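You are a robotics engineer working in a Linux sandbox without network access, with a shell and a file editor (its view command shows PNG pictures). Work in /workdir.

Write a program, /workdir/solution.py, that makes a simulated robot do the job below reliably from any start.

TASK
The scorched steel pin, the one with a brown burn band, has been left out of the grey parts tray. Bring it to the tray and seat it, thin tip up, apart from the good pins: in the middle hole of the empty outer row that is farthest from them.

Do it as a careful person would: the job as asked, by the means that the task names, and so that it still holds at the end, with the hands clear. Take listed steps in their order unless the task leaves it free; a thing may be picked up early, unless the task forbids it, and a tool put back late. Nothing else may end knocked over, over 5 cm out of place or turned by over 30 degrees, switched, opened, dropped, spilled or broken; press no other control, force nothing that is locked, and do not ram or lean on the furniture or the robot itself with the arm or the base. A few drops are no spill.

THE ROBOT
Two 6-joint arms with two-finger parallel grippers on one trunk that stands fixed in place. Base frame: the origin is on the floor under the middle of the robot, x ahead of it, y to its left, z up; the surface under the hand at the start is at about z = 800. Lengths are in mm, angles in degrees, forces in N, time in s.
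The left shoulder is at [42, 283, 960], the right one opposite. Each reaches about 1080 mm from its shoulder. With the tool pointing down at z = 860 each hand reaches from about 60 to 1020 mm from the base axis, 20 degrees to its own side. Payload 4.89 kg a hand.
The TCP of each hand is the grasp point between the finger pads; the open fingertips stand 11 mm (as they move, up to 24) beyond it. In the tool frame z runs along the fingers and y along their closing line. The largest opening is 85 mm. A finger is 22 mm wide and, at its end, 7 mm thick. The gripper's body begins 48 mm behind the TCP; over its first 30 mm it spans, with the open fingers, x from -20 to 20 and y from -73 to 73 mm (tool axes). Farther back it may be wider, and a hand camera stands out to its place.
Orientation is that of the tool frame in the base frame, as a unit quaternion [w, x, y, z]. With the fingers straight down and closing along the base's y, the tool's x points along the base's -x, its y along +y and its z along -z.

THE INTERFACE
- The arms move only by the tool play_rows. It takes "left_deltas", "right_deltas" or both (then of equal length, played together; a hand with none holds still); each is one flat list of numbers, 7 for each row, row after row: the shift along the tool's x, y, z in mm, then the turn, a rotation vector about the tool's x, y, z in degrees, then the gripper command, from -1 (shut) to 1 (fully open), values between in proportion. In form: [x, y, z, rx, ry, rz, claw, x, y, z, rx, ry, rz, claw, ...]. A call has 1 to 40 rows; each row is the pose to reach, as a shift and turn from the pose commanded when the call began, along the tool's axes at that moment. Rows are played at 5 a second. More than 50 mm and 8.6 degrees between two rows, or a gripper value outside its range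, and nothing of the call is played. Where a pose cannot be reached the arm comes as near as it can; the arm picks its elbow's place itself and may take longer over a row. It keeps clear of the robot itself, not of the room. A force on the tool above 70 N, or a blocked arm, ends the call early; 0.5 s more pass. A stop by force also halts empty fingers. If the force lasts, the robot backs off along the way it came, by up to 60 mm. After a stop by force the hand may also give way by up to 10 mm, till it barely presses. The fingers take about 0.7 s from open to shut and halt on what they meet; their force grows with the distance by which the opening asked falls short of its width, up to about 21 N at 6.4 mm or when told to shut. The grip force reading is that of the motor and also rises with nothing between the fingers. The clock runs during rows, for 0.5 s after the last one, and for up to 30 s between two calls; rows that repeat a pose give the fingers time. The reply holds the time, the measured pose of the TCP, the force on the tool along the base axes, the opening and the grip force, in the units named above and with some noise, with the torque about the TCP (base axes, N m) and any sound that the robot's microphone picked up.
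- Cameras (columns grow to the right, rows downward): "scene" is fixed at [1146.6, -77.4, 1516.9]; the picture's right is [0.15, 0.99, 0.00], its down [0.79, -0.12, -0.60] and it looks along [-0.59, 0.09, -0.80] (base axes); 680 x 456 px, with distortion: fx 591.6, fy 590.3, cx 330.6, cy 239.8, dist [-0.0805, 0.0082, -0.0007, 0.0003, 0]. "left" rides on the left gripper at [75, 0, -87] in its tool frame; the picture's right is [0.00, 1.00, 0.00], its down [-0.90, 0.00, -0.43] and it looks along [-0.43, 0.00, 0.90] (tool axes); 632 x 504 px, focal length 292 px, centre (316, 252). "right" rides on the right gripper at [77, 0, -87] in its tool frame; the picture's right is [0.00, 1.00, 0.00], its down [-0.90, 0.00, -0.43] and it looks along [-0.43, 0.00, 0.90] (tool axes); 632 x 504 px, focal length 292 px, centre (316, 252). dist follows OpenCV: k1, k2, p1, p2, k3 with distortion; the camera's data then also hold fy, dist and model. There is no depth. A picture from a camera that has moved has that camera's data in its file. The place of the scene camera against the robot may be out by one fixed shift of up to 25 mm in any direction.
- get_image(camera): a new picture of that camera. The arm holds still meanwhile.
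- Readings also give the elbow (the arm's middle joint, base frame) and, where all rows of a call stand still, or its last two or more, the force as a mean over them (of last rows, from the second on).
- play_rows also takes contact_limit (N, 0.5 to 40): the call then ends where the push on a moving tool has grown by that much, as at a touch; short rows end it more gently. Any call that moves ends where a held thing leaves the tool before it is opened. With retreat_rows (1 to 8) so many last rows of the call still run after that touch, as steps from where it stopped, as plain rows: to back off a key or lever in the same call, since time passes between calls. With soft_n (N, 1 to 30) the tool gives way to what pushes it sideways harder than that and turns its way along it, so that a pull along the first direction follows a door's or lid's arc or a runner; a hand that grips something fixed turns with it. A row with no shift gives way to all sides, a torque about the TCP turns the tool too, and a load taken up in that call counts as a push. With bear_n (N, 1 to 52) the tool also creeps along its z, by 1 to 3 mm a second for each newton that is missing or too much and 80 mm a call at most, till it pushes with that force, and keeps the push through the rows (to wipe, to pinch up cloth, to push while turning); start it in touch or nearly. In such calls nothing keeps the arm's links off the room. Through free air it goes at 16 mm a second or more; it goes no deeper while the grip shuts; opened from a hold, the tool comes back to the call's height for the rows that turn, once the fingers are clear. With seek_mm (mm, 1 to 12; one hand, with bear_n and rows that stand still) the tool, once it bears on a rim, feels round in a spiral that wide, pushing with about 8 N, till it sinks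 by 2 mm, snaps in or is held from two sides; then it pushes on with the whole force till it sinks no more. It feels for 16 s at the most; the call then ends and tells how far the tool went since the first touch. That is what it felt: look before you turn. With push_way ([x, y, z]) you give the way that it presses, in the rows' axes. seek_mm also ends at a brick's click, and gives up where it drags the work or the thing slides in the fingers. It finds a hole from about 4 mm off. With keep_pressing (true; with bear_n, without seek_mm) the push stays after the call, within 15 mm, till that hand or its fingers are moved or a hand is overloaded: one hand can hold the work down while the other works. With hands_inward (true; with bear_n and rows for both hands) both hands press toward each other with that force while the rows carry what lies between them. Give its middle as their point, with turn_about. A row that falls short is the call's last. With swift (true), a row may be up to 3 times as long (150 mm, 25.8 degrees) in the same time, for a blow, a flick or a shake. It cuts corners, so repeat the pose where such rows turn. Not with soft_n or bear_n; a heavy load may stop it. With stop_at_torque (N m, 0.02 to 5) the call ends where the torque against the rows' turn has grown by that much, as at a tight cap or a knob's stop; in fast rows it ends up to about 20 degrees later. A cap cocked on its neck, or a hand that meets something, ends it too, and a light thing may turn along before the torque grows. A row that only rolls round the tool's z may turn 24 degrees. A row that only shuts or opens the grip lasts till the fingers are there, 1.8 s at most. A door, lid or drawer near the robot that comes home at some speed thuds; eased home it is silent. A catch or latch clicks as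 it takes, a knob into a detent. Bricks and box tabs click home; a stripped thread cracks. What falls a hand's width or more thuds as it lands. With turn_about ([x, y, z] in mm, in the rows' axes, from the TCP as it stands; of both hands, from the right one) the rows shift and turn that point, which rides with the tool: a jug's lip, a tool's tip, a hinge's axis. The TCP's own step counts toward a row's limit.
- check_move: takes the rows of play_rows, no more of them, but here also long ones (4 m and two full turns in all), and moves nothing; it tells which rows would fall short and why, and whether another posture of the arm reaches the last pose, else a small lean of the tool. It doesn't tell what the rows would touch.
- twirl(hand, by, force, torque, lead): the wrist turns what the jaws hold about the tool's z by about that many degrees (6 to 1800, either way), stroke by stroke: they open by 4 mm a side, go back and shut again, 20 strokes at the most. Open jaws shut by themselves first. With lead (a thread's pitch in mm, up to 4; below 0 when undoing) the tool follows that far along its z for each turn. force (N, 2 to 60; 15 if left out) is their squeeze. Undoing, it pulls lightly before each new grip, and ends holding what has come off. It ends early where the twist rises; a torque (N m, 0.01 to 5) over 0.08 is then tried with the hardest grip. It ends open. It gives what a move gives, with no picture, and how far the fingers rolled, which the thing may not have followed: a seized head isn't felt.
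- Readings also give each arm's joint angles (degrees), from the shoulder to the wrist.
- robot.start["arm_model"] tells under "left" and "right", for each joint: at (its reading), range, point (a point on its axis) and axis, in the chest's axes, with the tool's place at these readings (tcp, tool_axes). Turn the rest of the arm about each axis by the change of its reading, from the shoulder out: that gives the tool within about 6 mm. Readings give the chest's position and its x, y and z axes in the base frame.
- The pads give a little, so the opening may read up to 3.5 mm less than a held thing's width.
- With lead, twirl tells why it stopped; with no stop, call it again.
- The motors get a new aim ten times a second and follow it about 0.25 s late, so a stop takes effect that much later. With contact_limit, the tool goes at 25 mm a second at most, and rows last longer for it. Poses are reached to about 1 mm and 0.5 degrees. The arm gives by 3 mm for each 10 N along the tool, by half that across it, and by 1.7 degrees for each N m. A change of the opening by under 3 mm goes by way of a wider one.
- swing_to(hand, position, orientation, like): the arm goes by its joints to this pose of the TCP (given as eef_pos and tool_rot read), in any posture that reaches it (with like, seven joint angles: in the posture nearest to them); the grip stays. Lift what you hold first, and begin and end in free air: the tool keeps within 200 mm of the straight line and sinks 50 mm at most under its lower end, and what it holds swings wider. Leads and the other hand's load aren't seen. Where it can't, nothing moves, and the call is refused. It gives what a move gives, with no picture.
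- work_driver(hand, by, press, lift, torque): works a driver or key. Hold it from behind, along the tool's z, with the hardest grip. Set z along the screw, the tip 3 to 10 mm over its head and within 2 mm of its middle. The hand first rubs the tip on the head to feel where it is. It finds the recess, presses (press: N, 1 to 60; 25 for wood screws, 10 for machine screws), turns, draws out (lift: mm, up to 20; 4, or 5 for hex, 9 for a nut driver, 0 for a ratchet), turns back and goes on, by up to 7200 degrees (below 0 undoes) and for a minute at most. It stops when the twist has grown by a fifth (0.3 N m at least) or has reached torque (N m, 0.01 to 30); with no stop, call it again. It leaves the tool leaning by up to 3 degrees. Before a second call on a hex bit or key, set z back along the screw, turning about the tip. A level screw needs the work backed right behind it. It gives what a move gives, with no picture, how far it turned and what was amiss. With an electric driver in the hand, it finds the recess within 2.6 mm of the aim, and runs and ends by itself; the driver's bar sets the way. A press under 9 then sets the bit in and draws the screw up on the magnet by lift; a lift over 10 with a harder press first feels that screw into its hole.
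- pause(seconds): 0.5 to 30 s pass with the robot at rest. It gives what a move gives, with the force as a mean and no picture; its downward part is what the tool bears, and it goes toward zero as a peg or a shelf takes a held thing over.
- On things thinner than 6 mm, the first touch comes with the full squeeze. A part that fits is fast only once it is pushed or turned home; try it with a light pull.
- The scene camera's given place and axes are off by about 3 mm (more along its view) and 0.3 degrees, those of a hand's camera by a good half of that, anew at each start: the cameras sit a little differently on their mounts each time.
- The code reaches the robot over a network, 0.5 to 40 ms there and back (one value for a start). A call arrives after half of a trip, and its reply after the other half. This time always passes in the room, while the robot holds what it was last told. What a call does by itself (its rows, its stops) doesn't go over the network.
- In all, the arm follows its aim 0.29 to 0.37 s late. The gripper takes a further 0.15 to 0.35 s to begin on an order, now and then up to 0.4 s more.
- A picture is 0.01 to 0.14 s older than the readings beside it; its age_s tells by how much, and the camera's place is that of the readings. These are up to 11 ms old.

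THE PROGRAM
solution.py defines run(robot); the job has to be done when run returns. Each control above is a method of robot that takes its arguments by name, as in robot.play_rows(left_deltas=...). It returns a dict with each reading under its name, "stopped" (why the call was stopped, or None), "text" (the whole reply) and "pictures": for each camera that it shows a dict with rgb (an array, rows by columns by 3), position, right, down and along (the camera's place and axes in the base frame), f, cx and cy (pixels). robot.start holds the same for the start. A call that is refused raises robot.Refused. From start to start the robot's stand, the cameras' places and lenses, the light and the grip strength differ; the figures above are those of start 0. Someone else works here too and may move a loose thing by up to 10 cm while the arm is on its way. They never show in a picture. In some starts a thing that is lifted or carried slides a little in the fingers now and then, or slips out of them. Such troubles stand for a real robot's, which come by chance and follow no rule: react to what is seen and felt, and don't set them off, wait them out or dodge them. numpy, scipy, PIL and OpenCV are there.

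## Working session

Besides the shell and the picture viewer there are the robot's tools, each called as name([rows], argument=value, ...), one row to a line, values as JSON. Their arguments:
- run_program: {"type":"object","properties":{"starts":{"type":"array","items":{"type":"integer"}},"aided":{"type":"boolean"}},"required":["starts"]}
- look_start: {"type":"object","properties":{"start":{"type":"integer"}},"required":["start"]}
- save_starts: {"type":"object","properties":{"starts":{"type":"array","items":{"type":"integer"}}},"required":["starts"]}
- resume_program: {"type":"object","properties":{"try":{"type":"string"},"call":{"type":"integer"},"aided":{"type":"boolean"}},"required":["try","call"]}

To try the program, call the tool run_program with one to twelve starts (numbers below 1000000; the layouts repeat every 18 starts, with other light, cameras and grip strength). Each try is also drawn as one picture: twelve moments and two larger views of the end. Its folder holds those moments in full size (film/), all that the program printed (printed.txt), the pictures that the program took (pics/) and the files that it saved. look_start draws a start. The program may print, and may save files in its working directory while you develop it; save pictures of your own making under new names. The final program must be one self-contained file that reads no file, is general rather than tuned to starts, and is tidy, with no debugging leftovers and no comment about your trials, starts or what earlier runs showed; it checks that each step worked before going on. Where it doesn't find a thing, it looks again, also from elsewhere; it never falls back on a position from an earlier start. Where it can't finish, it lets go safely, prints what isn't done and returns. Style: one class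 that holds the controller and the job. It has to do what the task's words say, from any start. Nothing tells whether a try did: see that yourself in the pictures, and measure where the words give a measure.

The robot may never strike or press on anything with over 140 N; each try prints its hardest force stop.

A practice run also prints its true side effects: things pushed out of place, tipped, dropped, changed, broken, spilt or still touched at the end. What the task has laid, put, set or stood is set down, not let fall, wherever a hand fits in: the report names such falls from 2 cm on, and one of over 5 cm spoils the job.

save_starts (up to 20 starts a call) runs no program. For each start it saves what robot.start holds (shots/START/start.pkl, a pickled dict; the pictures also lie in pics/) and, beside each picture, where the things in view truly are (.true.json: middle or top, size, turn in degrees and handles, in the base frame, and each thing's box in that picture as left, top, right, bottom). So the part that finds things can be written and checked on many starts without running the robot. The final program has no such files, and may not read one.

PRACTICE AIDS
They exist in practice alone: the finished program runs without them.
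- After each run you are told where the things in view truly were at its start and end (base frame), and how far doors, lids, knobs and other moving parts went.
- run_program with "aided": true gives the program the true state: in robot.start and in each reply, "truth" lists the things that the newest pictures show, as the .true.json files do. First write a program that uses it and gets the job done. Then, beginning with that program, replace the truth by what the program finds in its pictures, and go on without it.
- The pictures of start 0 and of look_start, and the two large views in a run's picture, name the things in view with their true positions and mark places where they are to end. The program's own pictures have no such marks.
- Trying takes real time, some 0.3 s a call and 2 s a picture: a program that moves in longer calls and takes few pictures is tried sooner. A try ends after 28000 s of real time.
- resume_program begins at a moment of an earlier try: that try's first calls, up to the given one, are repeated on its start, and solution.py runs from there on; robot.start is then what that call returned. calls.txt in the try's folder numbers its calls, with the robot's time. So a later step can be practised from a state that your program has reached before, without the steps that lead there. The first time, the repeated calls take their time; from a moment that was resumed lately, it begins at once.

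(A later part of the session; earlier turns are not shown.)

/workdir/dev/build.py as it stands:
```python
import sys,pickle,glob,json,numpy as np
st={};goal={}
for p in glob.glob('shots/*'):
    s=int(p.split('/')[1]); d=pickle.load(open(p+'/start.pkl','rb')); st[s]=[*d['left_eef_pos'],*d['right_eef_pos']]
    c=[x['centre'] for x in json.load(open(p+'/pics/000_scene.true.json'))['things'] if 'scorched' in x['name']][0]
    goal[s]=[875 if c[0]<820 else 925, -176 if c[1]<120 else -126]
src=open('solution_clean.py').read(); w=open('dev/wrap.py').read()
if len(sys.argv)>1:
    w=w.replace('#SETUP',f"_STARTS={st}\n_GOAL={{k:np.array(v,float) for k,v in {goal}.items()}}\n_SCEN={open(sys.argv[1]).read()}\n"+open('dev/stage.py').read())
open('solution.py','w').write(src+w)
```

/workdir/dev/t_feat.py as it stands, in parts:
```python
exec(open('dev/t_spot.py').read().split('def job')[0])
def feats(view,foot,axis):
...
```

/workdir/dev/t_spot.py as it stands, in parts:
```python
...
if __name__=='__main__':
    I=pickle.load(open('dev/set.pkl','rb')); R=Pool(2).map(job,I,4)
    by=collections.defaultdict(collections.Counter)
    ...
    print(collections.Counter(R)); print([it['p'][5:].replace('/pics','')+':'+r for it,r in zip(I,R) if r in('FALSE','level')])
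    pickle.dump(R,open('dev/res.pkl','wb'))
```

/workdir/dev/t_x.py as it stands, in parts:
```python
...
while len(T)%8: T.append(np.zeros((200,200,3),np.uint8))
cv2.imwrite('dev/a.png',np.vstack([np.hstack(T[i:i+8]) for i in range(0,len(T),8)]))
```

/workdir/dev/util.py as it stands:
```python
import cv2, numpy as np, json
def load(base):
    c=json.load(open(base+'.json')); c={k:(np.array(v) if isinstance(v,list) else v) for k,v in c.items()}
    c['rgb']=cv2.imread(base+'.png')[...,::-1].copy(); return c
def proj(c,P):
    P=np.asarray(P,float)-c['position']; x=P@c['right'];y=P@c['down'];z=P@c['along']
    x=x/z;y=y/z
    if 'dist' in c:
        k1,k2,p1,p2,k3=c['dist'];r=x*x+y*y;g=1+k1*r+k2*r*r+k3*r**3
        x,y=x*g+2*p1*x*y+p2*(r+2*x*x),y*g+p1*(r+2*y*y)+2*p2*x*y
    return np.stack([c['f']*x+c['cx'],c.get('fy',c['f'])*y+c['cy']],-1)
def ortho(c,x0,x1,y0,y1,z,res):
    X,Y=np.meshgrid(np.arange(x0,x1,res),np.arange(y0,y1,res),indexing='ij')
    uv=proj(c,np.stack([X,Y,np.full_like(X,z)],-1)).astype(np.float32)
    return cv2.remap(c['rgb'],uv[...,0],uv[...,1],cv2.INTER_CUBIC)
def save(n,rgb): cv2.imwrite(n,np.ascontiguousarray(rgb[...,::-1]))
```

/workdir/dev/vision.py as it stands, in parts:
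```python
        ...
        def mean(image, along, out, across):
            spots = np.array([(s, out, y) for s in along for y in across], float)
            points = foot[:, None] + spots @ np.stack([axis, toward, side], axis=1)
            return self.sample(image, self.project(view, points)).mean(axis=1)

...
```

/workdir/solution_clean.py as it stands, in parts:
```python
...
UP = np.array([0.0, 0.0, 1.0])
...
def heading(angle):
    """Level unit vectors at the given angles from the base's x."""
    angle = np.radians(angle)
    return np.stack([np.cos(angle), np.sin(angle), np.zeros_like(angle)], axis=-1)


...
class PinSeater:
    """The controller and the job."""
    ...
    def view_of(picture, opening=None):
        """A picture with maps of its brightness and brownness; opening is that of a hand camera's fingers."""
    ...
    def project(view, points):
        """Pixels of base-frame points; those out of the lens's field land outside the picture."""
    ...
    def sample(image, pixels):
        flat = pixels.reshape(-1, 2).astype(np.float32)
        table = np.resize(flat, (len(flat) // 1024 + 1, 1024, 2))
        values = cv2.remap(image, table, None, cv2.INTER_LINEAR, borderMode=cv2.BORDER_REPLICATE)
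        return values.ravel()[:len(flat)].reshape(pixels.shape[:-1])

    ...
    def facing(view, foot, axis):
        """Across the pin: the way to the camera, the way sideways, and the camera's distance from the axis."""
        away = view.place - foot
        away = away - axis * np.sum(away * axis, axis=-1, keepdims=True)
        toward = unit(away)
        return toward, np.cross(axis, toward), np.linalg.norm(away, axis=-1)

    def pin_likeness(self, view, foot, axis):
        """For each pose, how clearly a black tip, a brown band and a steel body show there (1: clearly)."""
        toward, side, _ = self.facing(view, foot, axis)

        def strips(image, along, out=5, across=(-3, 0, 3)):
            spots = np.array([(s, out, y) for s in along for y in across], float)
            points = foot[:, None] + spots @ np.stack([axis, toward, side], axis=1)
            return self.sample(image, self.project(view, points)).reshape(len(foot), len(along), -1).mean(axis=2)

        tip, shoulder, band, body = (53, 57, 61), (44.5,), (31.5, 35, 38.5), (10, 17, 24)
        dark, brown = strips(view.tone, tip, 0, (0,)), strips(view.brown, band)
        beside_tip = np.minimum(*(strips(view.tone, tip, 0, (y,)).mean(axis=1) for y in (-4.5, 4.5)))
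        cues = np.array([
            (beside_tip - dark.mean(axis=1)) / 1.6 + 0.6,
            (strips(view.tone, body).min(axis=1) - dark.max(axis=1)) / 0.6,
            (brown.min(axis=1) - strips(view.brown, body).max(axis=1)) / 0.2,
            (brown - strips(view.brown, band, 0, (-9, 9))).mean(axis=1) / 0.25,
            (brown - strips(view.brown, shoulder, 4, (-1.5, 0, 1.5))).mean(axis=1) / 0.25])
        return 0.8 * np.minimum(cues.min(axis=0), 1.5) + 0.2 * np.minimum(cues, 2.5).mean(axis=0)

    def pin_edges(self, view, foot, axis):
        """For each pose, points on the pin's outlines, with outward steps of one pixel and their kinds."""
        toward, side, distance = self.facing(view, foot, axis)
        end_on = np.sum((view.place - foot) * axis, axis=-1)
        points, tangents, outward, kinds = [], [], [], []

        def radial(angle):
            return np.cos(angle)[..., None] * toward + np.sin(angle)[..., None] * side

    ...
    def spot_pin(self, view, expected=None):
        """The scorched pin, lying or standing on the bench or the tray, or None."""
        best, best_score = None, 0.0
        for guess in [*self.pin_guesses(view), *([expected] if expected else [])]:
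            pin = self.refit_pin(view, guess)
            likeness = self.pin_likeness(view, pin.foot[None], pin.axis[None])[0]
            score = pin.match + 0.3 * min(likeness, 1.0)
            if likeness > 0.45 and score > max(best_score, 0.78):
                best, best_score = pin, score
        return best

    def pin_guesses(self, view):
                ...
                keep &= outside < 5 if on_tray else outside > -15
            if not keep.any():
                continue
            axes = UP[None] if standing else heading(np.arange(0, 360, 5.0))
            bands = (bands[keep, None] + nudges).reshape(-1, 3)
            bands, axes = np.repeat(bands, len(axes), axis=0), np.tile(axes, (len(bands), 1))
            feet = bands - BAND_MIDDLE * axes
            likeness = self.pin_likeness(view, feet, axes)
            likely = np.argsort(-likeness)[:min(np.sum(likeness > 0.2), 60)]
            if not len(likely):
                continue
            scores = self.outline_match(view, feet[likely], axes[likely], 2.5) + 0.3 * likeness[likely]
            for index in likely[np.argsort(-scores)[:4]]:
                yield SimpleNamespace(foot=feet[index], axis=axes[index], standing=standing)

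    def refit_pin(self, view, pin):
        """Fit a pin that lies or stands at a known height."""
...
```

```bash
cd /workdir && cat > dev/t_show.py <<'E'
exec(open('dev/t_spot.py').read().split('def job')[0])
I=pickle.load(open('dev/set.pkl','rb')); R=pickle.load(open('dev/res.pkl','rb'))
np.set_printoptions(precision=2,suppress=True,linewidth=200)
T=[]
sel=[(it,r) for it,r in zip(I,R) if r in sys.argv[1].split(',')]
seen=collections.Counter()
for it,r in sel:
    seen[it['p'].split('/')[1]+r]+=1
    if seen[it['p'].split('/')[1]+r]>3: continue
    P.tray=NS(origin=it['goal'],yaw=1.0,first_filled_row=6)
    v=P.view_of(load(it['p']),it['w']); pin=P.spot_pin(v); t=it['true']
    ax=UP if t[2]<45 else heading(t[1]-90.)
    tp=NS(foot=t[0]-32.5*ax,axis=ax,standing=t[2]<45); f=P.refit_pin(v,tp)
    px=P.project(v,t[0]+np.outer([-32.5,0,32.5],ax)); c=px[1]; s=max(25,np.linalg.norm(px[0]-px[2])*0.9)
    im=cv2.imread(it['p']+'.png')
    M=np.array([[150/s,0,150-c[0]*150/s],[0,150/s,150-c[1]*150/s]]); o=cv2.warpAffine(im,M,(300,300),flags=cv2.INTER_CUBIC)
    for q,col in ((f,(0,255,0)),(pin,(0,0,255))):
        if q is None: continue
        for p in P.project(v,P.pin_edges(v,q.foot[None],q.axis[None])[0][0]): cv2.circle(o,tuple((M@[*p,1]).astype(int).tolist()),1,col,-1)
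    cv2.putText(o,f"{it['p'][14:].replace('/pics','')} {r}",(2,14),0,0.5,(0,255,255),1); T.append(o)
    print(it['p'][5:],r,'true',t[0],'fit',round(f.match,2),P.pin_likeness(v,f.foot[None],f.axis[None]),f.foot+32.5*f.axis-t[0],'found',None if pin is None else (round(pin.match,2),P.pin_likeness(v,pin.foot[None],pin.axis[None]),pin.foot+32.5*pin.axis,pin.axis@ax))
while len(T)%6: T.append(np.zeros((300,300,3),np.uint8))
cv2.imwrite('dev/a.png',np.vstack([np.hstack(T[i:i+6]) for i in range(0,len(T),6)]))
E
python3 dev/t_show.py FALSE,miss
```

```text
010_start201/pics/068_left miss true [768.  65. 806.] fit 0.8 [1.28] [-2.93  1.87 -0.04] found None
010_start202/pics/070_left miss true [815.   8. 806.] fit 0.68 [1.3] [-3.36 -1.47 -0.04] found None
010_start203/pics/051_left miss true [823. -27. 806.] fit 0.67 [0.99] [-0.68  1.86 -0.02] found None
010_start209/pics/016_left miss true [848. 150. 806.] fit 0.37 [-0.44] [ 1.56 -0.62 -0.  ] found None
011_start200/pics/088_left miss true [842. 137. 806.] fit 0.7 [1.11] [-2.16  0.23 -0.03] found None
011_start201/pics/024_left miss true [827.  52. 806.] fit 0.8 [1.09] [-2.44  0.25 -0.04] found None
011_start201/pics/052_left FALSE true [893. -66. 846.] fit 0.75 [0.64] [-2.06  0.51  0.  ] found (np.float32(0.68), array([1.], dtype=float32), array([894.41, -68.28, 843.6 ]), np.float64(0.03807710429191843))
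011_start201/pics/073_left FALSE true [893. -66. 846.] fit 0.8 [0.38] [-1.43  0.54  0.  ] found (np.float32(0.51), array([1.25], dtype=float32), array([893.55, -68.71, 843.6 ]), np.float64(0.004911333750935148))
011_start201/pics/098_left FALSE true [893. -66. 846.] fit 0.0 [0.02] [0. 0. 0.] found (np.float32(0.66), array([0.47], dtype=float32), array([1174.81, -181.12,  832.57]), np.float64(-0.0008526221454962903))
011_start201/pics/150_left miss true [893. -66. 846.] fit 0.65 [1.04] [-3.6   1.41 -0.03] found None
011_start204/pics/079_left miss true [765. 105. 806.] fit 0.82 [1.32] [ 1.21 -2.1   0.03] found None
011_start207/pics/076_left miss true [767. 107. 806.] fit 0.79 [1.31] [-3.51  1.03 -0.04] found None
011_start210/pics/016_left miss true [798. 150. 806.] fit 0.83 [1.17] [-2.42 -1.56 -0.04] found None
011_start211/pics/016_left miss true [848. 100. 806.] fit 0.41 [-0.43] [ 0.66 -1.3  -0.  ] found None
011_start211/pics/041_left FALSE true [708.  22. 806.] fit 0.59 [0.22] [ 1.7  -0.71  0.  ] found (np.float32(0.76), array([1.37], dtype=float32), array([704.18,  20.61, 806.  ]), np.float64(0.9595060405241931))
011_start211/pics/049_left FALSE true [708.  22. 806.] fit 0.63 [0.19] [ 1.7 -1.   0. ] found (np.float32(0.77), array([1.34], dtype=float32), array([703.61,  20.36, 806.  ]), np.float64(0.9516492809518042))
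011_start211/pics/057_left FALSE true [708.  22. 806.] fit 0.62 [0.18] [ 1.7  -0.85  0.  ] found (np.float32(0.76), array([1.31], dtype=float32), array([703.39,  20.7 , 806.  ]), np.float64(0.9491841264116232))
```

View /workdir/dev/a.png

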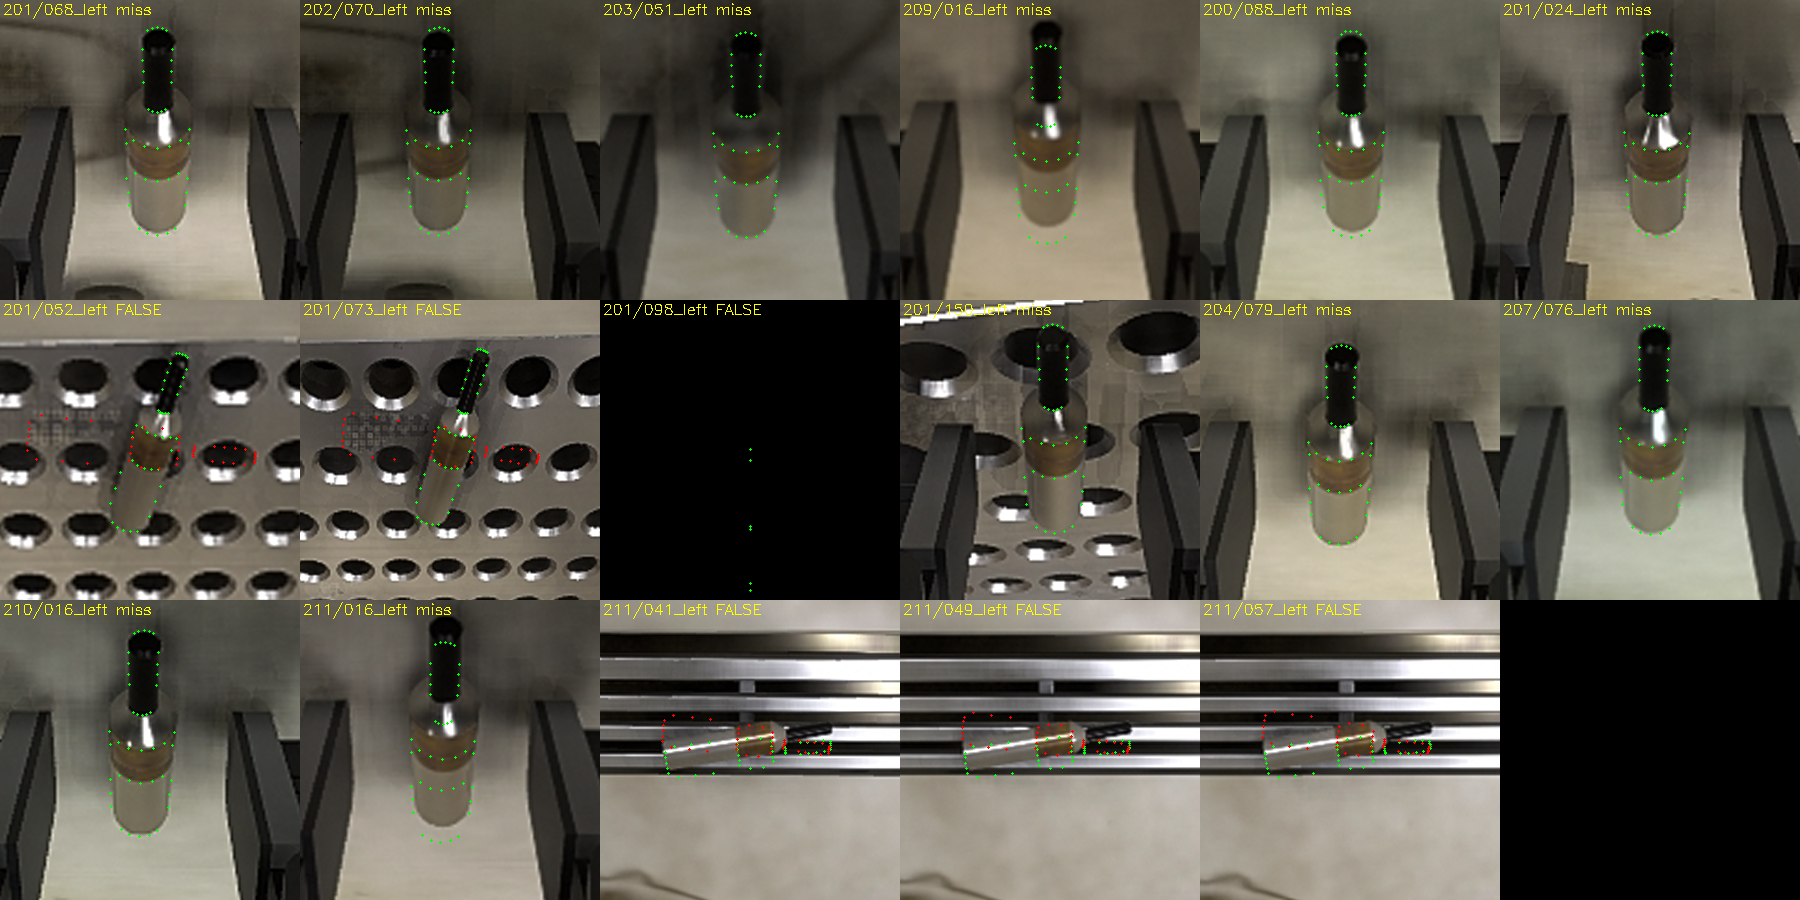

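```bash
cd /workdir && python3 - <<'E'
s=open('solution_clean.py').read()
a=s.index("    def pin_likeness("); b=s.index("    def pin_edges(")
s=s[:a]+'''    def pin_likeness(self, view, foot, axis):
        """For each pose, how clearly a black tip, a brown band and an even steel body show there (1: clearly)."""
        toward, side, _ = self.facing(view, foot, axis)

        def patch(image, along, out=5, across=(-3, 0, 3)):
            spots = np.array([(s, out, y) for s in along for y in across], float)
            points = foot[:, None] + spots @ np.stack([axis, toward, side], axis=1)
            return self.sample(image, self.project(view, points)).reshape(len(foot), len(along), -1)

        def strips(*where):
            return patch(*where).mean(axis=2)

        tip, shoulder, band, body = (53, 57, 61), (44.5,), (31.5, 35, 38.5), (5, 11, 17, 24)
        dark, brown, steel = strips(view.tone, tip, 0, (0,)), strips(view.brown, band), patch(view.tone, body)
        cues = np.array([
            (strips(view.tone, tip, 0, (-4.5, 4.5)) - dark).mean(axis=1) / 1.6 + 0.5,
            (steel.mean(axis=2).min(axis=1) - dark.max(axis=1)) / 0.6,
            (brown.min(axis=1) - strips(view.brown, body).max(axis=1)) / 0.2,
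            (brown - strips(view.brown, band, 0, (-9, 9))).mean(axis=1) / 0.25,
            (brown - strips(view.brown, shoulder, 4, (-1.5, 0, 1.5))).mean(axis=1) / 0.25])
        uneven = np.abs(np.diff(steel, axis=1)).mean(axis=(1, 2))
        return 0.8 * np.minimum(cues.min(axis=0), 1.0) + 0.2 * np.minimum(cues, 2.5).mean(axis=0) - 2.0 * uneven

'''+s[b:]
s=s.replace('''            score = pin.match + 0.3 * min(likeness, 1.0)
            if likeness > 0.45 and score > max(best_score, 0.78):''','''            score = pin.match + 0.5 * likeness
            if likeness > 0.3 and score > max(best_score, 0.85):''').replace("+ 0.3 * likeness[likely]","+ 0.5 * likeness[likely]").replace("np.sum(likeness > 0.2)","np.sum(likeness > 0.0)")
open('solution_clean.py','w').write(s)
E
time python3 dev/t_spot.py;python3 dev/t_show.py FALSE,miss,level
```

```text
010_start200 {'none': 1, 'ok': 3}
010_start201 {'none': 2, 'ok': 10}
010_start202 {'none': 2, 'ok': 9, 'miss': 1}
010_start203 {'none': 2, 'ok': 6, 'miss': 1}
010_start205 {'none': 1, 'ok': 3}
010_start206 {'none': 1, 'ok': 3}
010_start208 {'none': 1, 'ok': 3}
010_start209 {'none': 1, 'ok': 7, 'miss': 1}
011_start200 {'none': 2, 'ok': 16, 'miss': 1}
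011_start201 {'none': 15, 'ok': 33, 'miss': 1, 'level': 1}
011_start204 {'none': 1, 'ok': 12, 'miss': 2}
011_start206 {'none': 1, 'ok': 4}
011_start207 {'none': 1, 'ok': 10, 'miss': 2}
011_start210 {'none': 1, 'ok': 2, 'miss': 1}
011_start211 {'none': 2, 'ok': 26, 'miss': 1}
Counter({'ok': 147, 'none': 34, 'miss': 11, 'level': 1})
['011_start201/065_scene:level']
010_start202/pics/070_left miss true [815.   8. 806.] fit 0.68 [1.1] [-3.36 -1.47 -0.04] found None
010_start203/pics/051_left miss true [823. -27. 806.] fit 0.67 [0.92] [-0.68  1.86 -0.02] found None
010_start209/pics/016_left miss true [848. 150. 806.] fit 0.37 [-0.75] [ 1.56 -0.62 -0.  ] found None
011_start200/pics/088_left miss true [842. 137. 806.] fit 0.7 [1.03] [-2.16  0.23 -0.03] found None
011_start201/pics/024_left miss true [827.  52. 806.] fit 0.8 [1.03] [-2.44  0.25 -0.04] found None
011_start201/pics/065_scene level true [893. -66. 846.] fit 0.33 [-1.51] [ 1.16 -2.39 -0.  ] found (np.float32(0.83), array([0.98], dtype=float32), array([857.76, -69.99, 806.  ]), np.float64(0.9999135041355527))
011_start204/pics/079_left miss true [765. 105. 806.] fit 0.82 [1.1] [ 1.21 -2.1   0.03] found None
011_start204/pics/109_left miss true [ 875. -127.  855.] fit 0.76 [0.22] [ 0.76  2.61 -0.01] found None
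011_start207/pics/043_left miss true [858. -67. 806.] fit 0.81 [-1.06] [-2.78  0.62  0.  ] found None
011_start207/pics/076_left miss true [767. 107. 806.] fit 0.79 [1.11] [-3.51  1.03 -0.04] found None
011_start210/pics/016_left miss true [798. 150. 806.] fit 0.83 [1.1] [-2.42 -1.56 -0.04] found None
011_start211/pics/016_left miss true [848. 100. 806.] fit 0.41 [-0.74] [ 0.66 -1.3  -0.  ] found None
real	1m34.237s
user	2m54.378s
sys	0m4.695s
```

```bash
cd /workdir && python3 - <<'E'
s=open('solution_clean.py').read()
s=s.replace("(31.5, 35, 38.5), (5, 11, 17, 24)","(31.5, 35, 38.5), (17, 21, 25)")
s=s.replace("dark, brown, steel = strips(view.tone, tip, 0, (0,)), strips(view.brown, band), patch(view.tone, body)","dark, brown = strips(view.tone, tip, 0, (0,)), strips(view.brown, band)")
s=s.replace("(steel.mean(axis=2).min(axis=1) - dark.max(axis=1)) / 0.6","(strips(view.tone, body).min(axis=1) - dark.max(axis=1)) / 0.6")
s=s.replace("uneven = np.abs(np.diff(steel, axis=1)).mean(axis=(1, 2))","uneven = np.minimum(np.abs(np.diff(patch(view.tone, (5, 11, 17, 24)), axis=1)).mean(axis=(1, 2)), 0.25)")
open('solution_clean.py','w').write(s)
E
time python3 dev/t_spot.py;python3 dev/t_show.py FALSE,miss,level
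```

```text
010_start200 {'none': 1, 'ok': 3}
010_start201 {'none': 2, 'ok': 9, 'miss': 1}
010_start202 {'none': 1, 'ok': 9, 'FALSE': 1, 'miss': 1}
010_start203 {'none': 2, 'ok': 6, 'miss': 1}
010_start205 {'none': 1, 'ok': 3}
010_start206 {'none': 1, 'ok': 3}
010_start208 {'none': 1, 'ok': 3}
010_start209 {'none': 1, 'ok': 7, 'miss': 1}
011_start200 {'none': 2, 'ok': 15, 'FALSE': 1, 'miss': 1}
011_start201 {'none': 15, 'ok': 33, 'miss': 1, 'level': 1}
011_start204 {'none': 1, 'ok': 13, 'miss': 1}
011_start206 {'none': 1, 'ok': 4}
011_start207 {'none': 1, 'ok': 11, 'miss': 1}
011_start210 {'none': 1, 'ok': 2, 'miss': 1}
011_start211 {'none': 2, 'ok': 26, 'miss': 1}
Counter({'ok': 147, 'none': 33, 'miss': 10, 'FALSE': 2, 'level': 1})
['010_start202/037_left:FALSE', '011_start200/059_scene:FALSE', '011_start201/065_scene:level']
010_start201/pics/068_left miss true [768.  65. 806.] fit 0.8 [1.06] [-2.93  1.87 -0.04] found None
010_start202/pics/037_left FALSE true [824. -29. 806.] fit 0.7 [0.08] [-1.71 -2.27 -0.  ] found (np.float32(0.56), array([0.6], dtype=float32), array([826.71, -35.12, 832.47]), np.float64(-0.0038003858565414635))
010_start202/pics/070_left miss true [815.   8. 806.] fit 0.68 [1.1] [-3.36 -1.47 -0.04] found None
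010_start203/pics/051_left miss true [823. -27. 806.] fit 0.67 [0.92] [-0.68  1.86 -0.02] found None
010_start209/pics/016_left miss true [848. 150. 806.] fit 0.37 [-0.75] [ 1.56 -0.62 -0.  ] found None
011_start200/pics/059_scene FALSE true [842. 200. 806.] fit 0.24 [-0.53] [ 2.75 -1.8  -0.  ] found (np.float32(0.7), array([0.73], dtype=float32), array([817.83, 214.56, 806.  ]), np.float64(-0.23264936082851279))
011_start200/pics/088_left miss true [842. 137. 806.] fit 0.7 [1.03] [-2.16  0.23 -0.03] found None
011_start201/pics/024_left miss true [827.  52. 806.] fit 0.8 [1.08] [-2.44  0.25 -0.04] found None
011_start201/pics/065_scene level true [893. -66. 846.] fit 0.33 [-1.46] [ 1.16 -2.39 -0.  ] found (np.float32(0.83), array([0.98], dtype=float32), array([857.76, -69.99, 806.  ]), np.float64(0.9999135041355527))
011_start204/pics/079_left miss true [765. 105. 806.] fit 0.82 [1.1] [ 1.21 -2.1   0.03] found None
011_start207/pics/076_left miss true [767. 107. 806.] fit 0.79 [1.11] [-3.51  1.03 -0.04] found None
011_start210/pics/016_left miss true [798. 150. 806.] fit 0.83 [1.1] [-2.42 -1.56 -0.04] found None
011_start211/pics/016_left miss true [848. 100. 806.] fit 0.41 [-0.74] [ 0.66 -1.3  -0.  ] found None
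real	1m35.065s
user	2m54.064s
sys	0m3.904s
```

View /workdir/dev/a.png

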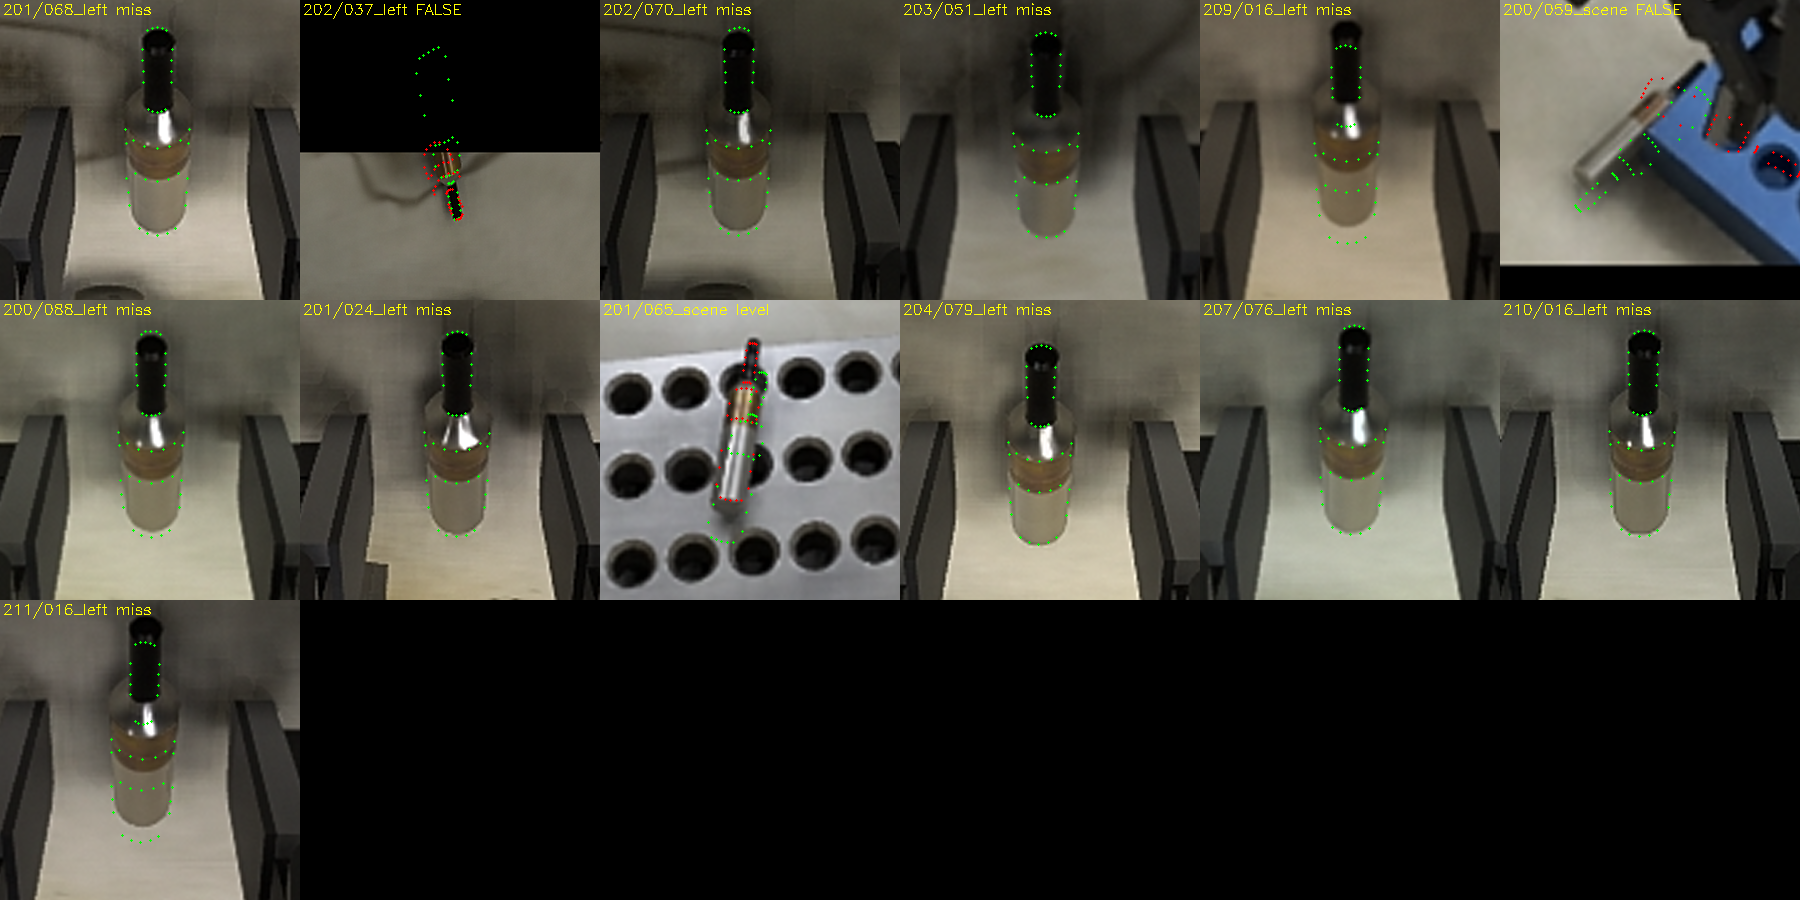

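```bash
cd /workdir && cat > dev/t_start.py <<'E'
exec(open('dev/t_spot.py').read().split('def job')[0])
import glob,json,time
def job(p):
    d=pickle.load(open(p+'/start.pkl','rb')); Q=S.PinSeater(NS(start=d))
    c=[x['centre'] for x in json.load(open(p+'/pics/000_scene.true.json'))['things'] if 'scorched' in x['name']][0]
    o=[]
    for n in('left','scene','right'):
        t=time.process_time(); v=Q.view_of(d['pictures'][n],None if n=='scene' else 85.); pin=Q.spot_pin(v)
        o.append('-' if pin is None else f"{np.linalg.norm(pin.foot+32.5*pin.axis-c):.0f}/{pin.match:.2f}/{Q.pin_likeness(v,pin.foot[None],pin.axis[None])[0]:.2f}{'S' if pin.standing else ''}")
    return p,o,round(time.process_time()-t,1)
if __name__=='__main__':
    for r in Pool(2).map(job,sorted(glob.glob('shots/*'))): print(*r)
E
python3 dev/t_start.py
```

```text
shots/0 ['4/0.96/1.13', '7/0.79/0.77', '4/0.89/1.16'] 0.7
shots/1 ['-', '12/0.80/0.58', '3/0.91/1.10'] 0.6
shots/10 ['-', '12/0.83/1.05', '8/0.74/0.33'] 0.6
shots/11 ['4/0.90/0.98', '13/0.88/1.00', '7/0.90/1.12'] 0.5
shots/111 ['2/0.89/1.09', '16/0.82/0.96', '2/0.89/1.10'] 0.5
shots/12 ['5/0.83/0.60', '9/0.80/0.81', '7/0.82/0.72'] 0.7
shots/13 ['-', '6/0.86/1.03', '-'] 0.6
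shots/14 ['-', '13/0.87/1.05', '3/0.84/1.14'] 0.5
shots/15 ['5/0.92/1.10', '-', '-'] 0.6
shots/16 ['1/0.91/1.05', '14/0.80/0.86', '1/0.87/1.14'] 0.6
shots/17 ['5/0.89/1.03', '19/0.86/1.11', '4/0.84/1.14'] 0.5
shots/2 ['5/0.85/0.68', '10/0.74/0.93', '2/0.89/1.14'] 0.6
shots/200 ['3/0.89/1.12', '14/0.80/1.01', '2/0.83/1.03'] 0.6
shots/201 ['3/0.91/1.08', '17/0.75/0.65', '-'] 0.6
shots/202 ['-', '17/0.85/1.03', '-'] 0.6
shots/203 ['-', '28/0.83/0.43', '-'] 0.6
shots/204 ['3/0.94/1.17', '9/0.79/1.03', '6/0.87/1.09'] 0.6
shots/205 ['1/0.85/0.57', '6/0.80/1.05', '-'] 0.7
shots/206 ['-', '5/0.83/0.99', '4/0.88/1.14'] 0.6
shots/207 ['3/0.87/0.81', '13/0.78/1.03', '5/0.84/1.04'] 0.7
shots/208 ['3/0.89/0.68', '11/0.84/0.90', '2/0.89/1.17'] 0.4
shots/209 ['-', '7/0.86/1.11', '1/0.84/1.12'] 0.7
shots/210 ['3/0.90/1.07', '12/0.79/0.99', '1/0.86/1.05'] 0.6
shots/211 ['-', '16/0.82/0.98', '-'] 0.6
shots/212 ['-', '15/0.86/1.05', '1/0.86/1.15'] 0.7
shots/213 ['-', '11/0.80/1.02', '-'] 0.6
shots/214 ['1/0.85/0.96', '17/0.87/1.00', '-'] 0.5
shots/215 ['5/0.94/1.14', '14/0.74/0.47', '5/0.90/1.15'] 0.6
shots/216 ['2/0.92/1.06', '17/0.80/0.98', '2/0.88/1.10'] 0.6
shots/217 ['2/0.79/0.31', '23/0.77/0.68', '2/0.85/1.07'] 0.6
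shots/218 ['2/0.91/1.10', '13/0.88/1.05', '-'] 0.6
shots/3 ['-', '14/0.79/1.06', '2/0.87/1.11'] 0.6
shots/4 ['-', '191/0.59/1.16', '3/0.91/1.14'] 0.7
shots/5 ['-', '22/0.88/1.02', '3/0.85/1.03'] 0.6
shots/6 ['2/0.90/1.08', '12/0.72/0.62', '2/0.85/1.03'] 0.6
shots/7 ['6/0.89/0.82', '16/0.88/1.07', '4/0.86/1.10'] 0.6
shots/8 ['6/0.89/0.58', '7/0.80/0.86', '-'] 0.5
shots/9 ['2/0.87/0.93', '17/0.86/1.05', '5/0.77/0.79'] 0.6
```

```bash
cd /workdir && python3 dev/build.py dev/scen1.txt
```

```text
(no output)
```

run_program(starts=[211,213,214,215,216,217,218], aided=true)

```text
start 211: the program ran to its end; ended at 123 s after 58 calls; force stops 0; side effects: none; picture: runs/012_start211/film.png
truly, at the start (base frame, mm): scorched pin middle [848.0, 100.0, 806.0], turned -90.0 degrees; tray front row centre hole top [925.0, -176.0, 823.0], turned -89.0 degrees; pin rack middle [815.0, 220.0, 812.0], turned -90.0 degrees
truly, at the end (base frame, mm): scorched pin middle [926.0, -176.0, 855.0], turned 56.0 degrees; tray front row centre hole top [925.0, -176.0, 823.0], turned -89.0 degrees; parts tray middle [1052.0, -169.0, 820.0], turned -89.0 degrees; pin rack middle [815.0, 220.0, 812.0], turned -90.0 degrees; steel pin middle [1115.0, -112.0, 855.0], turned 78.0 degrees; steel pin middle [1115.0, -132.0, 855.0], turned 115.0 degrees; steel pin middle [1115.0, -92.0, 855.0], turned 41.0 degrees; steel pin middle [1116.0, -153.0, 855.0], turned 152.0 degrees; steel pin middle [1114.0, -71.0, 855.0], turned 4.0 degrees; steel pin middle [1116.0, -173.0, 855.0], turned -171.0 degrees; steel pin middle [1116.0, -193.0, 855.0], turned -134.0 degrees; steel pin middle [1147.0, -111.0, 855.0], turned 68.0 degrees; steel pin middle [1147.0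, -132.0, 855.0], turned 105.0 degrees; steel pin middle [1147.0, -91.0, 855.0], turned 31.0 degrees; steel pin middle [1148.0, -152.0, 855.0], turned 142.0 degrees; steel pin middle [1146.0, -71.0, 855.0], turned -6.0 degrees
SCENARIO ('G', (-215, 200), 100, 'across', 806.0)
STAGED TRUE [713.0, 21.0, 806.0] -170.0 91 after call 24
The scorched pin is seated, tip up, in the middle of the outer row.

start 213: the program ran to its end; ended at 213 s after 109 calls; force stops 0; side effects: none; picture: runs/012_start213/film.png
truly, at the start (base frame, mm): scorched pin middle [847.0, 150.0, 806.0], turned -90.0 degrees; tray front row centre hole top [925.0, -126.0, 823.0], turned -89.0 degrees; pin rack middle [815.0, 270.0, 812.0], turned -90.0 degrees
truly, at the end (base frame, mm): scorched pin middle [926.0, -126.0, 855.0], turned -128.0 degrees; tray front row centre hole top [925.0, -126.0, 823.0], turned -89.0 degrees; parts tray middle [1052.0, -119.0, 820.0], turned -89.0 degrees; pin rack middle [815.0, 270.0, 812.0], turned -90.0 degrees; steel pin middle [1115.0, -62.0, 855.0], turned 78.0 degrees; steel pin middle [1115.0, -82.0, 855.0], turned 115.0 degrees; steel pin middle [1115.0, -41.0, 855.0], turned 41.0 degrees; steel pin middle [1116.0, -102.0, 855.0], turned 152.0 degrees; steel pin middle [1114.0, -21.0, 855.0], turned 4.0 degrees; steel pin middle [1116.0, -123.0, 855.0], turned -171.0 degrees; steel pin middle [1117.0, -143.0, 855.0], turned -134.0 degrees; steel pin middle [1147.0, -61.0, 855.0], turned 68.0 degrees; steel pin middle [1147.0, -81.0, 855.0], turned 105.0 degrees; steel pin middle [1147.0, -41.0, 855.0], turned 31.0 degrees; steel pin middle [1148.0, -102.0, 855.0], turned 142.0 degrees; steel pin middle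 [1146.0, -21.0, 855.0], turned -6.0 degrees
SCENARIO ('drop', 'turn_upright', 0.5)
Setback: the pin is no longer where it was seen
Setback: the pin slipped out of the fingers
Setback: the pin slipped out of the fingers
Setback: the pin slipped out of the fingers
The scorched pin is seated, tip up, in the middle of the outer row.

start 214: the program ran to its end; ended at 436 s after 196 calls; force stops 0; side effects: none; picture: runs/012_start214/film.png
truly, at the start (base frame, mm): scorched pin middle [847.0, 150.0, 806.0], turned -90.0 degrees; tray front row centre hole top [925.0, -126.0, 823.0], turned -89.0 degrees; pin rack middle [815.0, 270.0, 812.0], turned -90.0 degrees
truly, at the end (base frame, mm): scorched pin middle [810.0, 108.0, 806.0], turned 175.0 degrees; tray front row centre hole top [925.0, -126.0, 823.0], turned -89.0 degrees; pin rack middle [815.0, 270.0, 812.0], turned -90.0 degrees; parts tray middle [1053.0, -118.0, 820.0], turned -89.0 degrees; steel pin middle [1114.0, -21.0, 855.0], turned 4.0 degrees; steel pin middle [1115.0, -41.0, 855.0], turned 41.0 degrees; steel pin middle [1115.0, -62.0, 855.0], turned 78.0 degrees; sponge middle [470.0, -590.0, 816.0]; steel pin middle [1115.0, -82.0, 855.0], turned 115.0 degrees; steel pin middle [1146.0, 0.0, 855.0], turned -43.0 degrees; steel pin middle [1146.0, -21.0, 855.0], turned -6.0 degrees; steel pin middle [1116.0, -102.0, 855.0], turned 152.0 degrees; steel pin middle [1147.0, -41.0, 855.0], turned 31.0 degrees
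SCENARIO ('drop', 'bring_to_goal', 0.6)
Setback: the pin slipped out of the fingers
Setback: the pin slipped out of the fingers
Setback: the pin slipped out of the fingers
Setback: the pin slipped out of the fingers
Setback: the tray doesn't show where it was found
Setback: the pin slipped out of the fingers
Setback: the pin is no longer where it was seen
Setback: the pin is no longer where it was seen
Setback: the pin is no longer where it was seen
Setback: the pin is no longer where it was seen
Not done: the scorched pin is not seated in the tray.

start 215: the program ran to its end; ended at 272 s after 116 calls; force stops 0; side effects: none; picture: runs/012_start215/film.png
truly, at the start (base frame, mm): scorched pin middle [848.0, 150.0, 806.0], turned -90.0 degrees; tray front row centre hole top [925.0, -126.0, 823.0], turned -89.0 degrees; pin rack middle [815.0, 270.0, 812.0], turned -90.0 degrees
truly, at the end (base frame, mm): scorched pin middle [814.0, 107.0, 806.0], turned -173.0 degrees; tray front row centre hole top [925.0, -126.0, 823.0], turned -89.0 degrees; pin rack middle [815.0, 270.0, 812.0], turned -90.0 degrees; parts tray middle [1052.0, -119.0, 820.0], turned -89.0 degrees
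SCENARIO ('drop', 'insert', 0.5)
Setback: the pin slipped out of the fingers
Setback: the pin is no longer where it was seen
Setback: the pin is no longer where it was seen
Setback: the pin is no longer where it was seen
Setback: the pin is no longer where it was seen
Setback: the pin is no longer where it was seen
Setback: the pin is no longer where it was seen
Setback: the pin is no longer where it was seen
Setback: the pin is no longer where it was seen
Setback: the pin is no longer where it was seen
Not done: the scorched pin is not seated in the tray.

start 216: the program ran to its end; ended at 344 s after 171 calls; force stops 0; side effects: none; picture: runs/012_start216/film.png
truly, at the start (base frame, mm): scorched pin middle [798.0, 150.0, 806.0], turned -90.0 degrees; tray front row centre hole top [875.0, -126.0, 823.0], turned -89.0 degrees; pin rack middle [765.0, 270.0, 812.0], turned -90.0 degrees
truly, at the end (base frame, mm): scorched pin middle [881.0, -131.0, 861.0], turned 35.0 degrees; tray front row centre hole top [875.0, -126.0, 823.0], turned -89.0 degrees; parts tray middle [1002.0, -119.0, 820.0], turned -89.0 degrees; steel pin middle [1065.0, -82.0, 855.0], turned 115.0 degrees; steel pin middle [1065.0, -62.0, 855.0], turned 78.0 degrees; steel pin middle [1066.0, -103.0, 855.0], turned 152.0 degrees; steel pin middle [1065.0, -42.0, 855.0], turned 41.0 degrees; steel pin middle [1066.0, -123.0, 855.0], turned -171.0 degrees; steel pin middle [1064.0, -21.0, 855.0], turned 4.0 degrees; steel pin middle [1067.0, -143.0, 855.0], turned -134.0 degrees; steel pin middle [1097.0, -82.0, 855.0], turned 105.0 degrees; steel pin middle [1097.0, -61.0, 855.0], turned 68.0 degrees; steel pin middle [1098.0, -102.0, 855.0], turned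 142.0 degrees; steel pin middle [1097.0, -41.0, 855.0], turned 31.0 degrees; steel pin middle [1098.0, -122.0, 855.0], turned 179.0 degrees; steel pin middle [1096.0, -21.0, 855.0], turned -6.0 degrees
SCENARIO ('drop', 'line_up', 0.0)
Setback: the pin slipped out of the fingers
Setback: the pin is no longer where it was seen
Setback: the pin is no longer where it was seen
Setback: the pin doesn't show between the fingers
Setback: the pin doesn't show between the fingers
Setback: the pin is no longer where it was seen
Setback: the pin doesn't show between the fingers
Setback: the pin doesn't show between the fingers
Setback: the pin doesn't show between the fingers
Setback: the pin doesn't show between the fingers
Setback: the fingers didn't close on the pin as planned
Setback: the pin is no longer where it was seen
Not done: the scorched pin is not seated in the tray.

start 217: the program ran to its end; ended at 101 s after 52 calls; force stops 0; side effects: none; picture: runs/012_start217/film.png
truly, at the start (base frame, mm): scorched pin middle [848.0, 100.0, 806.0], turned -90.0 degrees; tray front row centre hole top [925.0, -176.0, 823.0], turned -89.0 degrees; pin rack middle [815.0, 220.0, 812.0], turned -90.0 degrees
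truly, at the end (base frame, mm): scorched pin middle [925.0, -177.0, 855.0], turned -177.0 degrees; tray front row centre hole top [925.0, -176.0, 823.0], turned -89.0 degrees; parts tray middle [1052.0, -169.0, 820.0], turned -89.0 degrees; pin rack middle [815.0, 220.0, 812.0], turned -90.0 degrees; steel pin middle [1115.0, -112.0, 855.0], turned 78.0 degrees; steel pin middle [1115.0, -132.0, 855.0], turned 115.0 degrees; steel pin middle [1115.0, -92.0, 855.0], turned 41.0 degrees; steel pin middle [1116.0, -153.0, 855.0], turned 152.0 degrees; steel pin middle [1114.0, -71.0, 855.0], turned 4.0 degrees; steel pin middle [1116.0, -173.0, 855.0], turned -171.0 degrees; steel pin middle [1116.0, -193.0, 855.0], turned -134.0 degrees; steel pin middle [1147.0, -111.0, 855.0], turned 68.0 degrees; steel pin middle [1147.0, -132.0, 855.0], turned 105.0 degrees; steel pin middle [1148.0, -152.0, 855.0], turned 142.0 degrees; steel pin middle [1148.0, -172.0, 855.0], turned 179.0 degrees; steel pin middle [1146.0, -50.0, 855.0], turned -43.0 degrees
SCENARIO ('drop', 'turn_upright', 0.8)
Setback: the pin slipped out of the fingers
The scorched pin is seated, tip up, in the middle of the outer row.

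start 218: the program ran to its end; ended at 418 s after 203 calls; force stops 0; side effects: none; picture: runs/012_start218/film.png
truly, at the start (base frame, mm): scorched pin middle [848.0, 150.0, 806.0], turned -90.0 degrees; tray front row centre hole top [925.0, -126.0, 823.0], turned -89.0 degrees; pin rack middle [815.0, 270.0, 812.0], turned -90.0 degrees; sponge middle [470.0, -590.0, 816.0]; wash gun middle [1024.0, -349.0, 1263.0], turned -91.0 degrees
truly, at the end (base frame, mm): scorched pin middle [895.0, 14.0, 806.0], turned 0.0 degrees; tray front row centre hole top [925.0, -126.0, 823.0], turned -89.0 degrees; pin rack middle [815.0, 270.0, 812.0], turned -90.0 degrees; parts tray middle [1052.0, -119.0, 820.0], turned -89.0 degrees; sponge middle [470.0, -590.0, 816.0]; steel pin middle [1114.0, -21.0, 855.0], turned 4.0 degrees; steel pin middle [1115.0, -42.0, 855.0], turned 41.0 degrees; steel pin middle [1115.0, -62.0, 855.0], turned 78.0 degrees; steel pin middle [1115.0, -82.0, 855.0], turned 115.0 degrees; steel pin middle [1116.0, -103.0, 855.0], turned 152.0 degrees; steel pin middle [1116.0, -123.0, 855.0], turned -171.0 degrees; steel pin middle [1146.0, 0.0, 855.0], turned -43.0 degrees; steel pin middle [1146.0, -21.0, 855.0], turned -6.0 degrees; steel pin middle [1117.0, -143.0, 855.0], turned -134.0 degrees; steel pin middle [1147.0, -41.0, 855.0], turned 31.0 degrees; steel pin middle [1147.0, -61.0, 855.0], turned 68.0 degrees
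SCENARIO ('drop', 'insert', 0.2)
Setback: the pin slipped out of the fingers
Setback: the pin slipped out of the fingers
Setback: the pin slipped out of the fingers
Setback: the pin slipped out of the fingers
Setback: the pin slipped out of the fingers
Setback: the pin slipped out of the fingers
Setback: the pin slipped out of the fingers
Setback: the pin slipped out of the fingers
Setback: the pin slipped out of the fingers
Setback: the pin is no longer where it was seen
Setback: the pin doesn't show between the fingers
Setback: the pin doesn't show between the fingers
Not done: the scorched pin is not seated in the tray.
```

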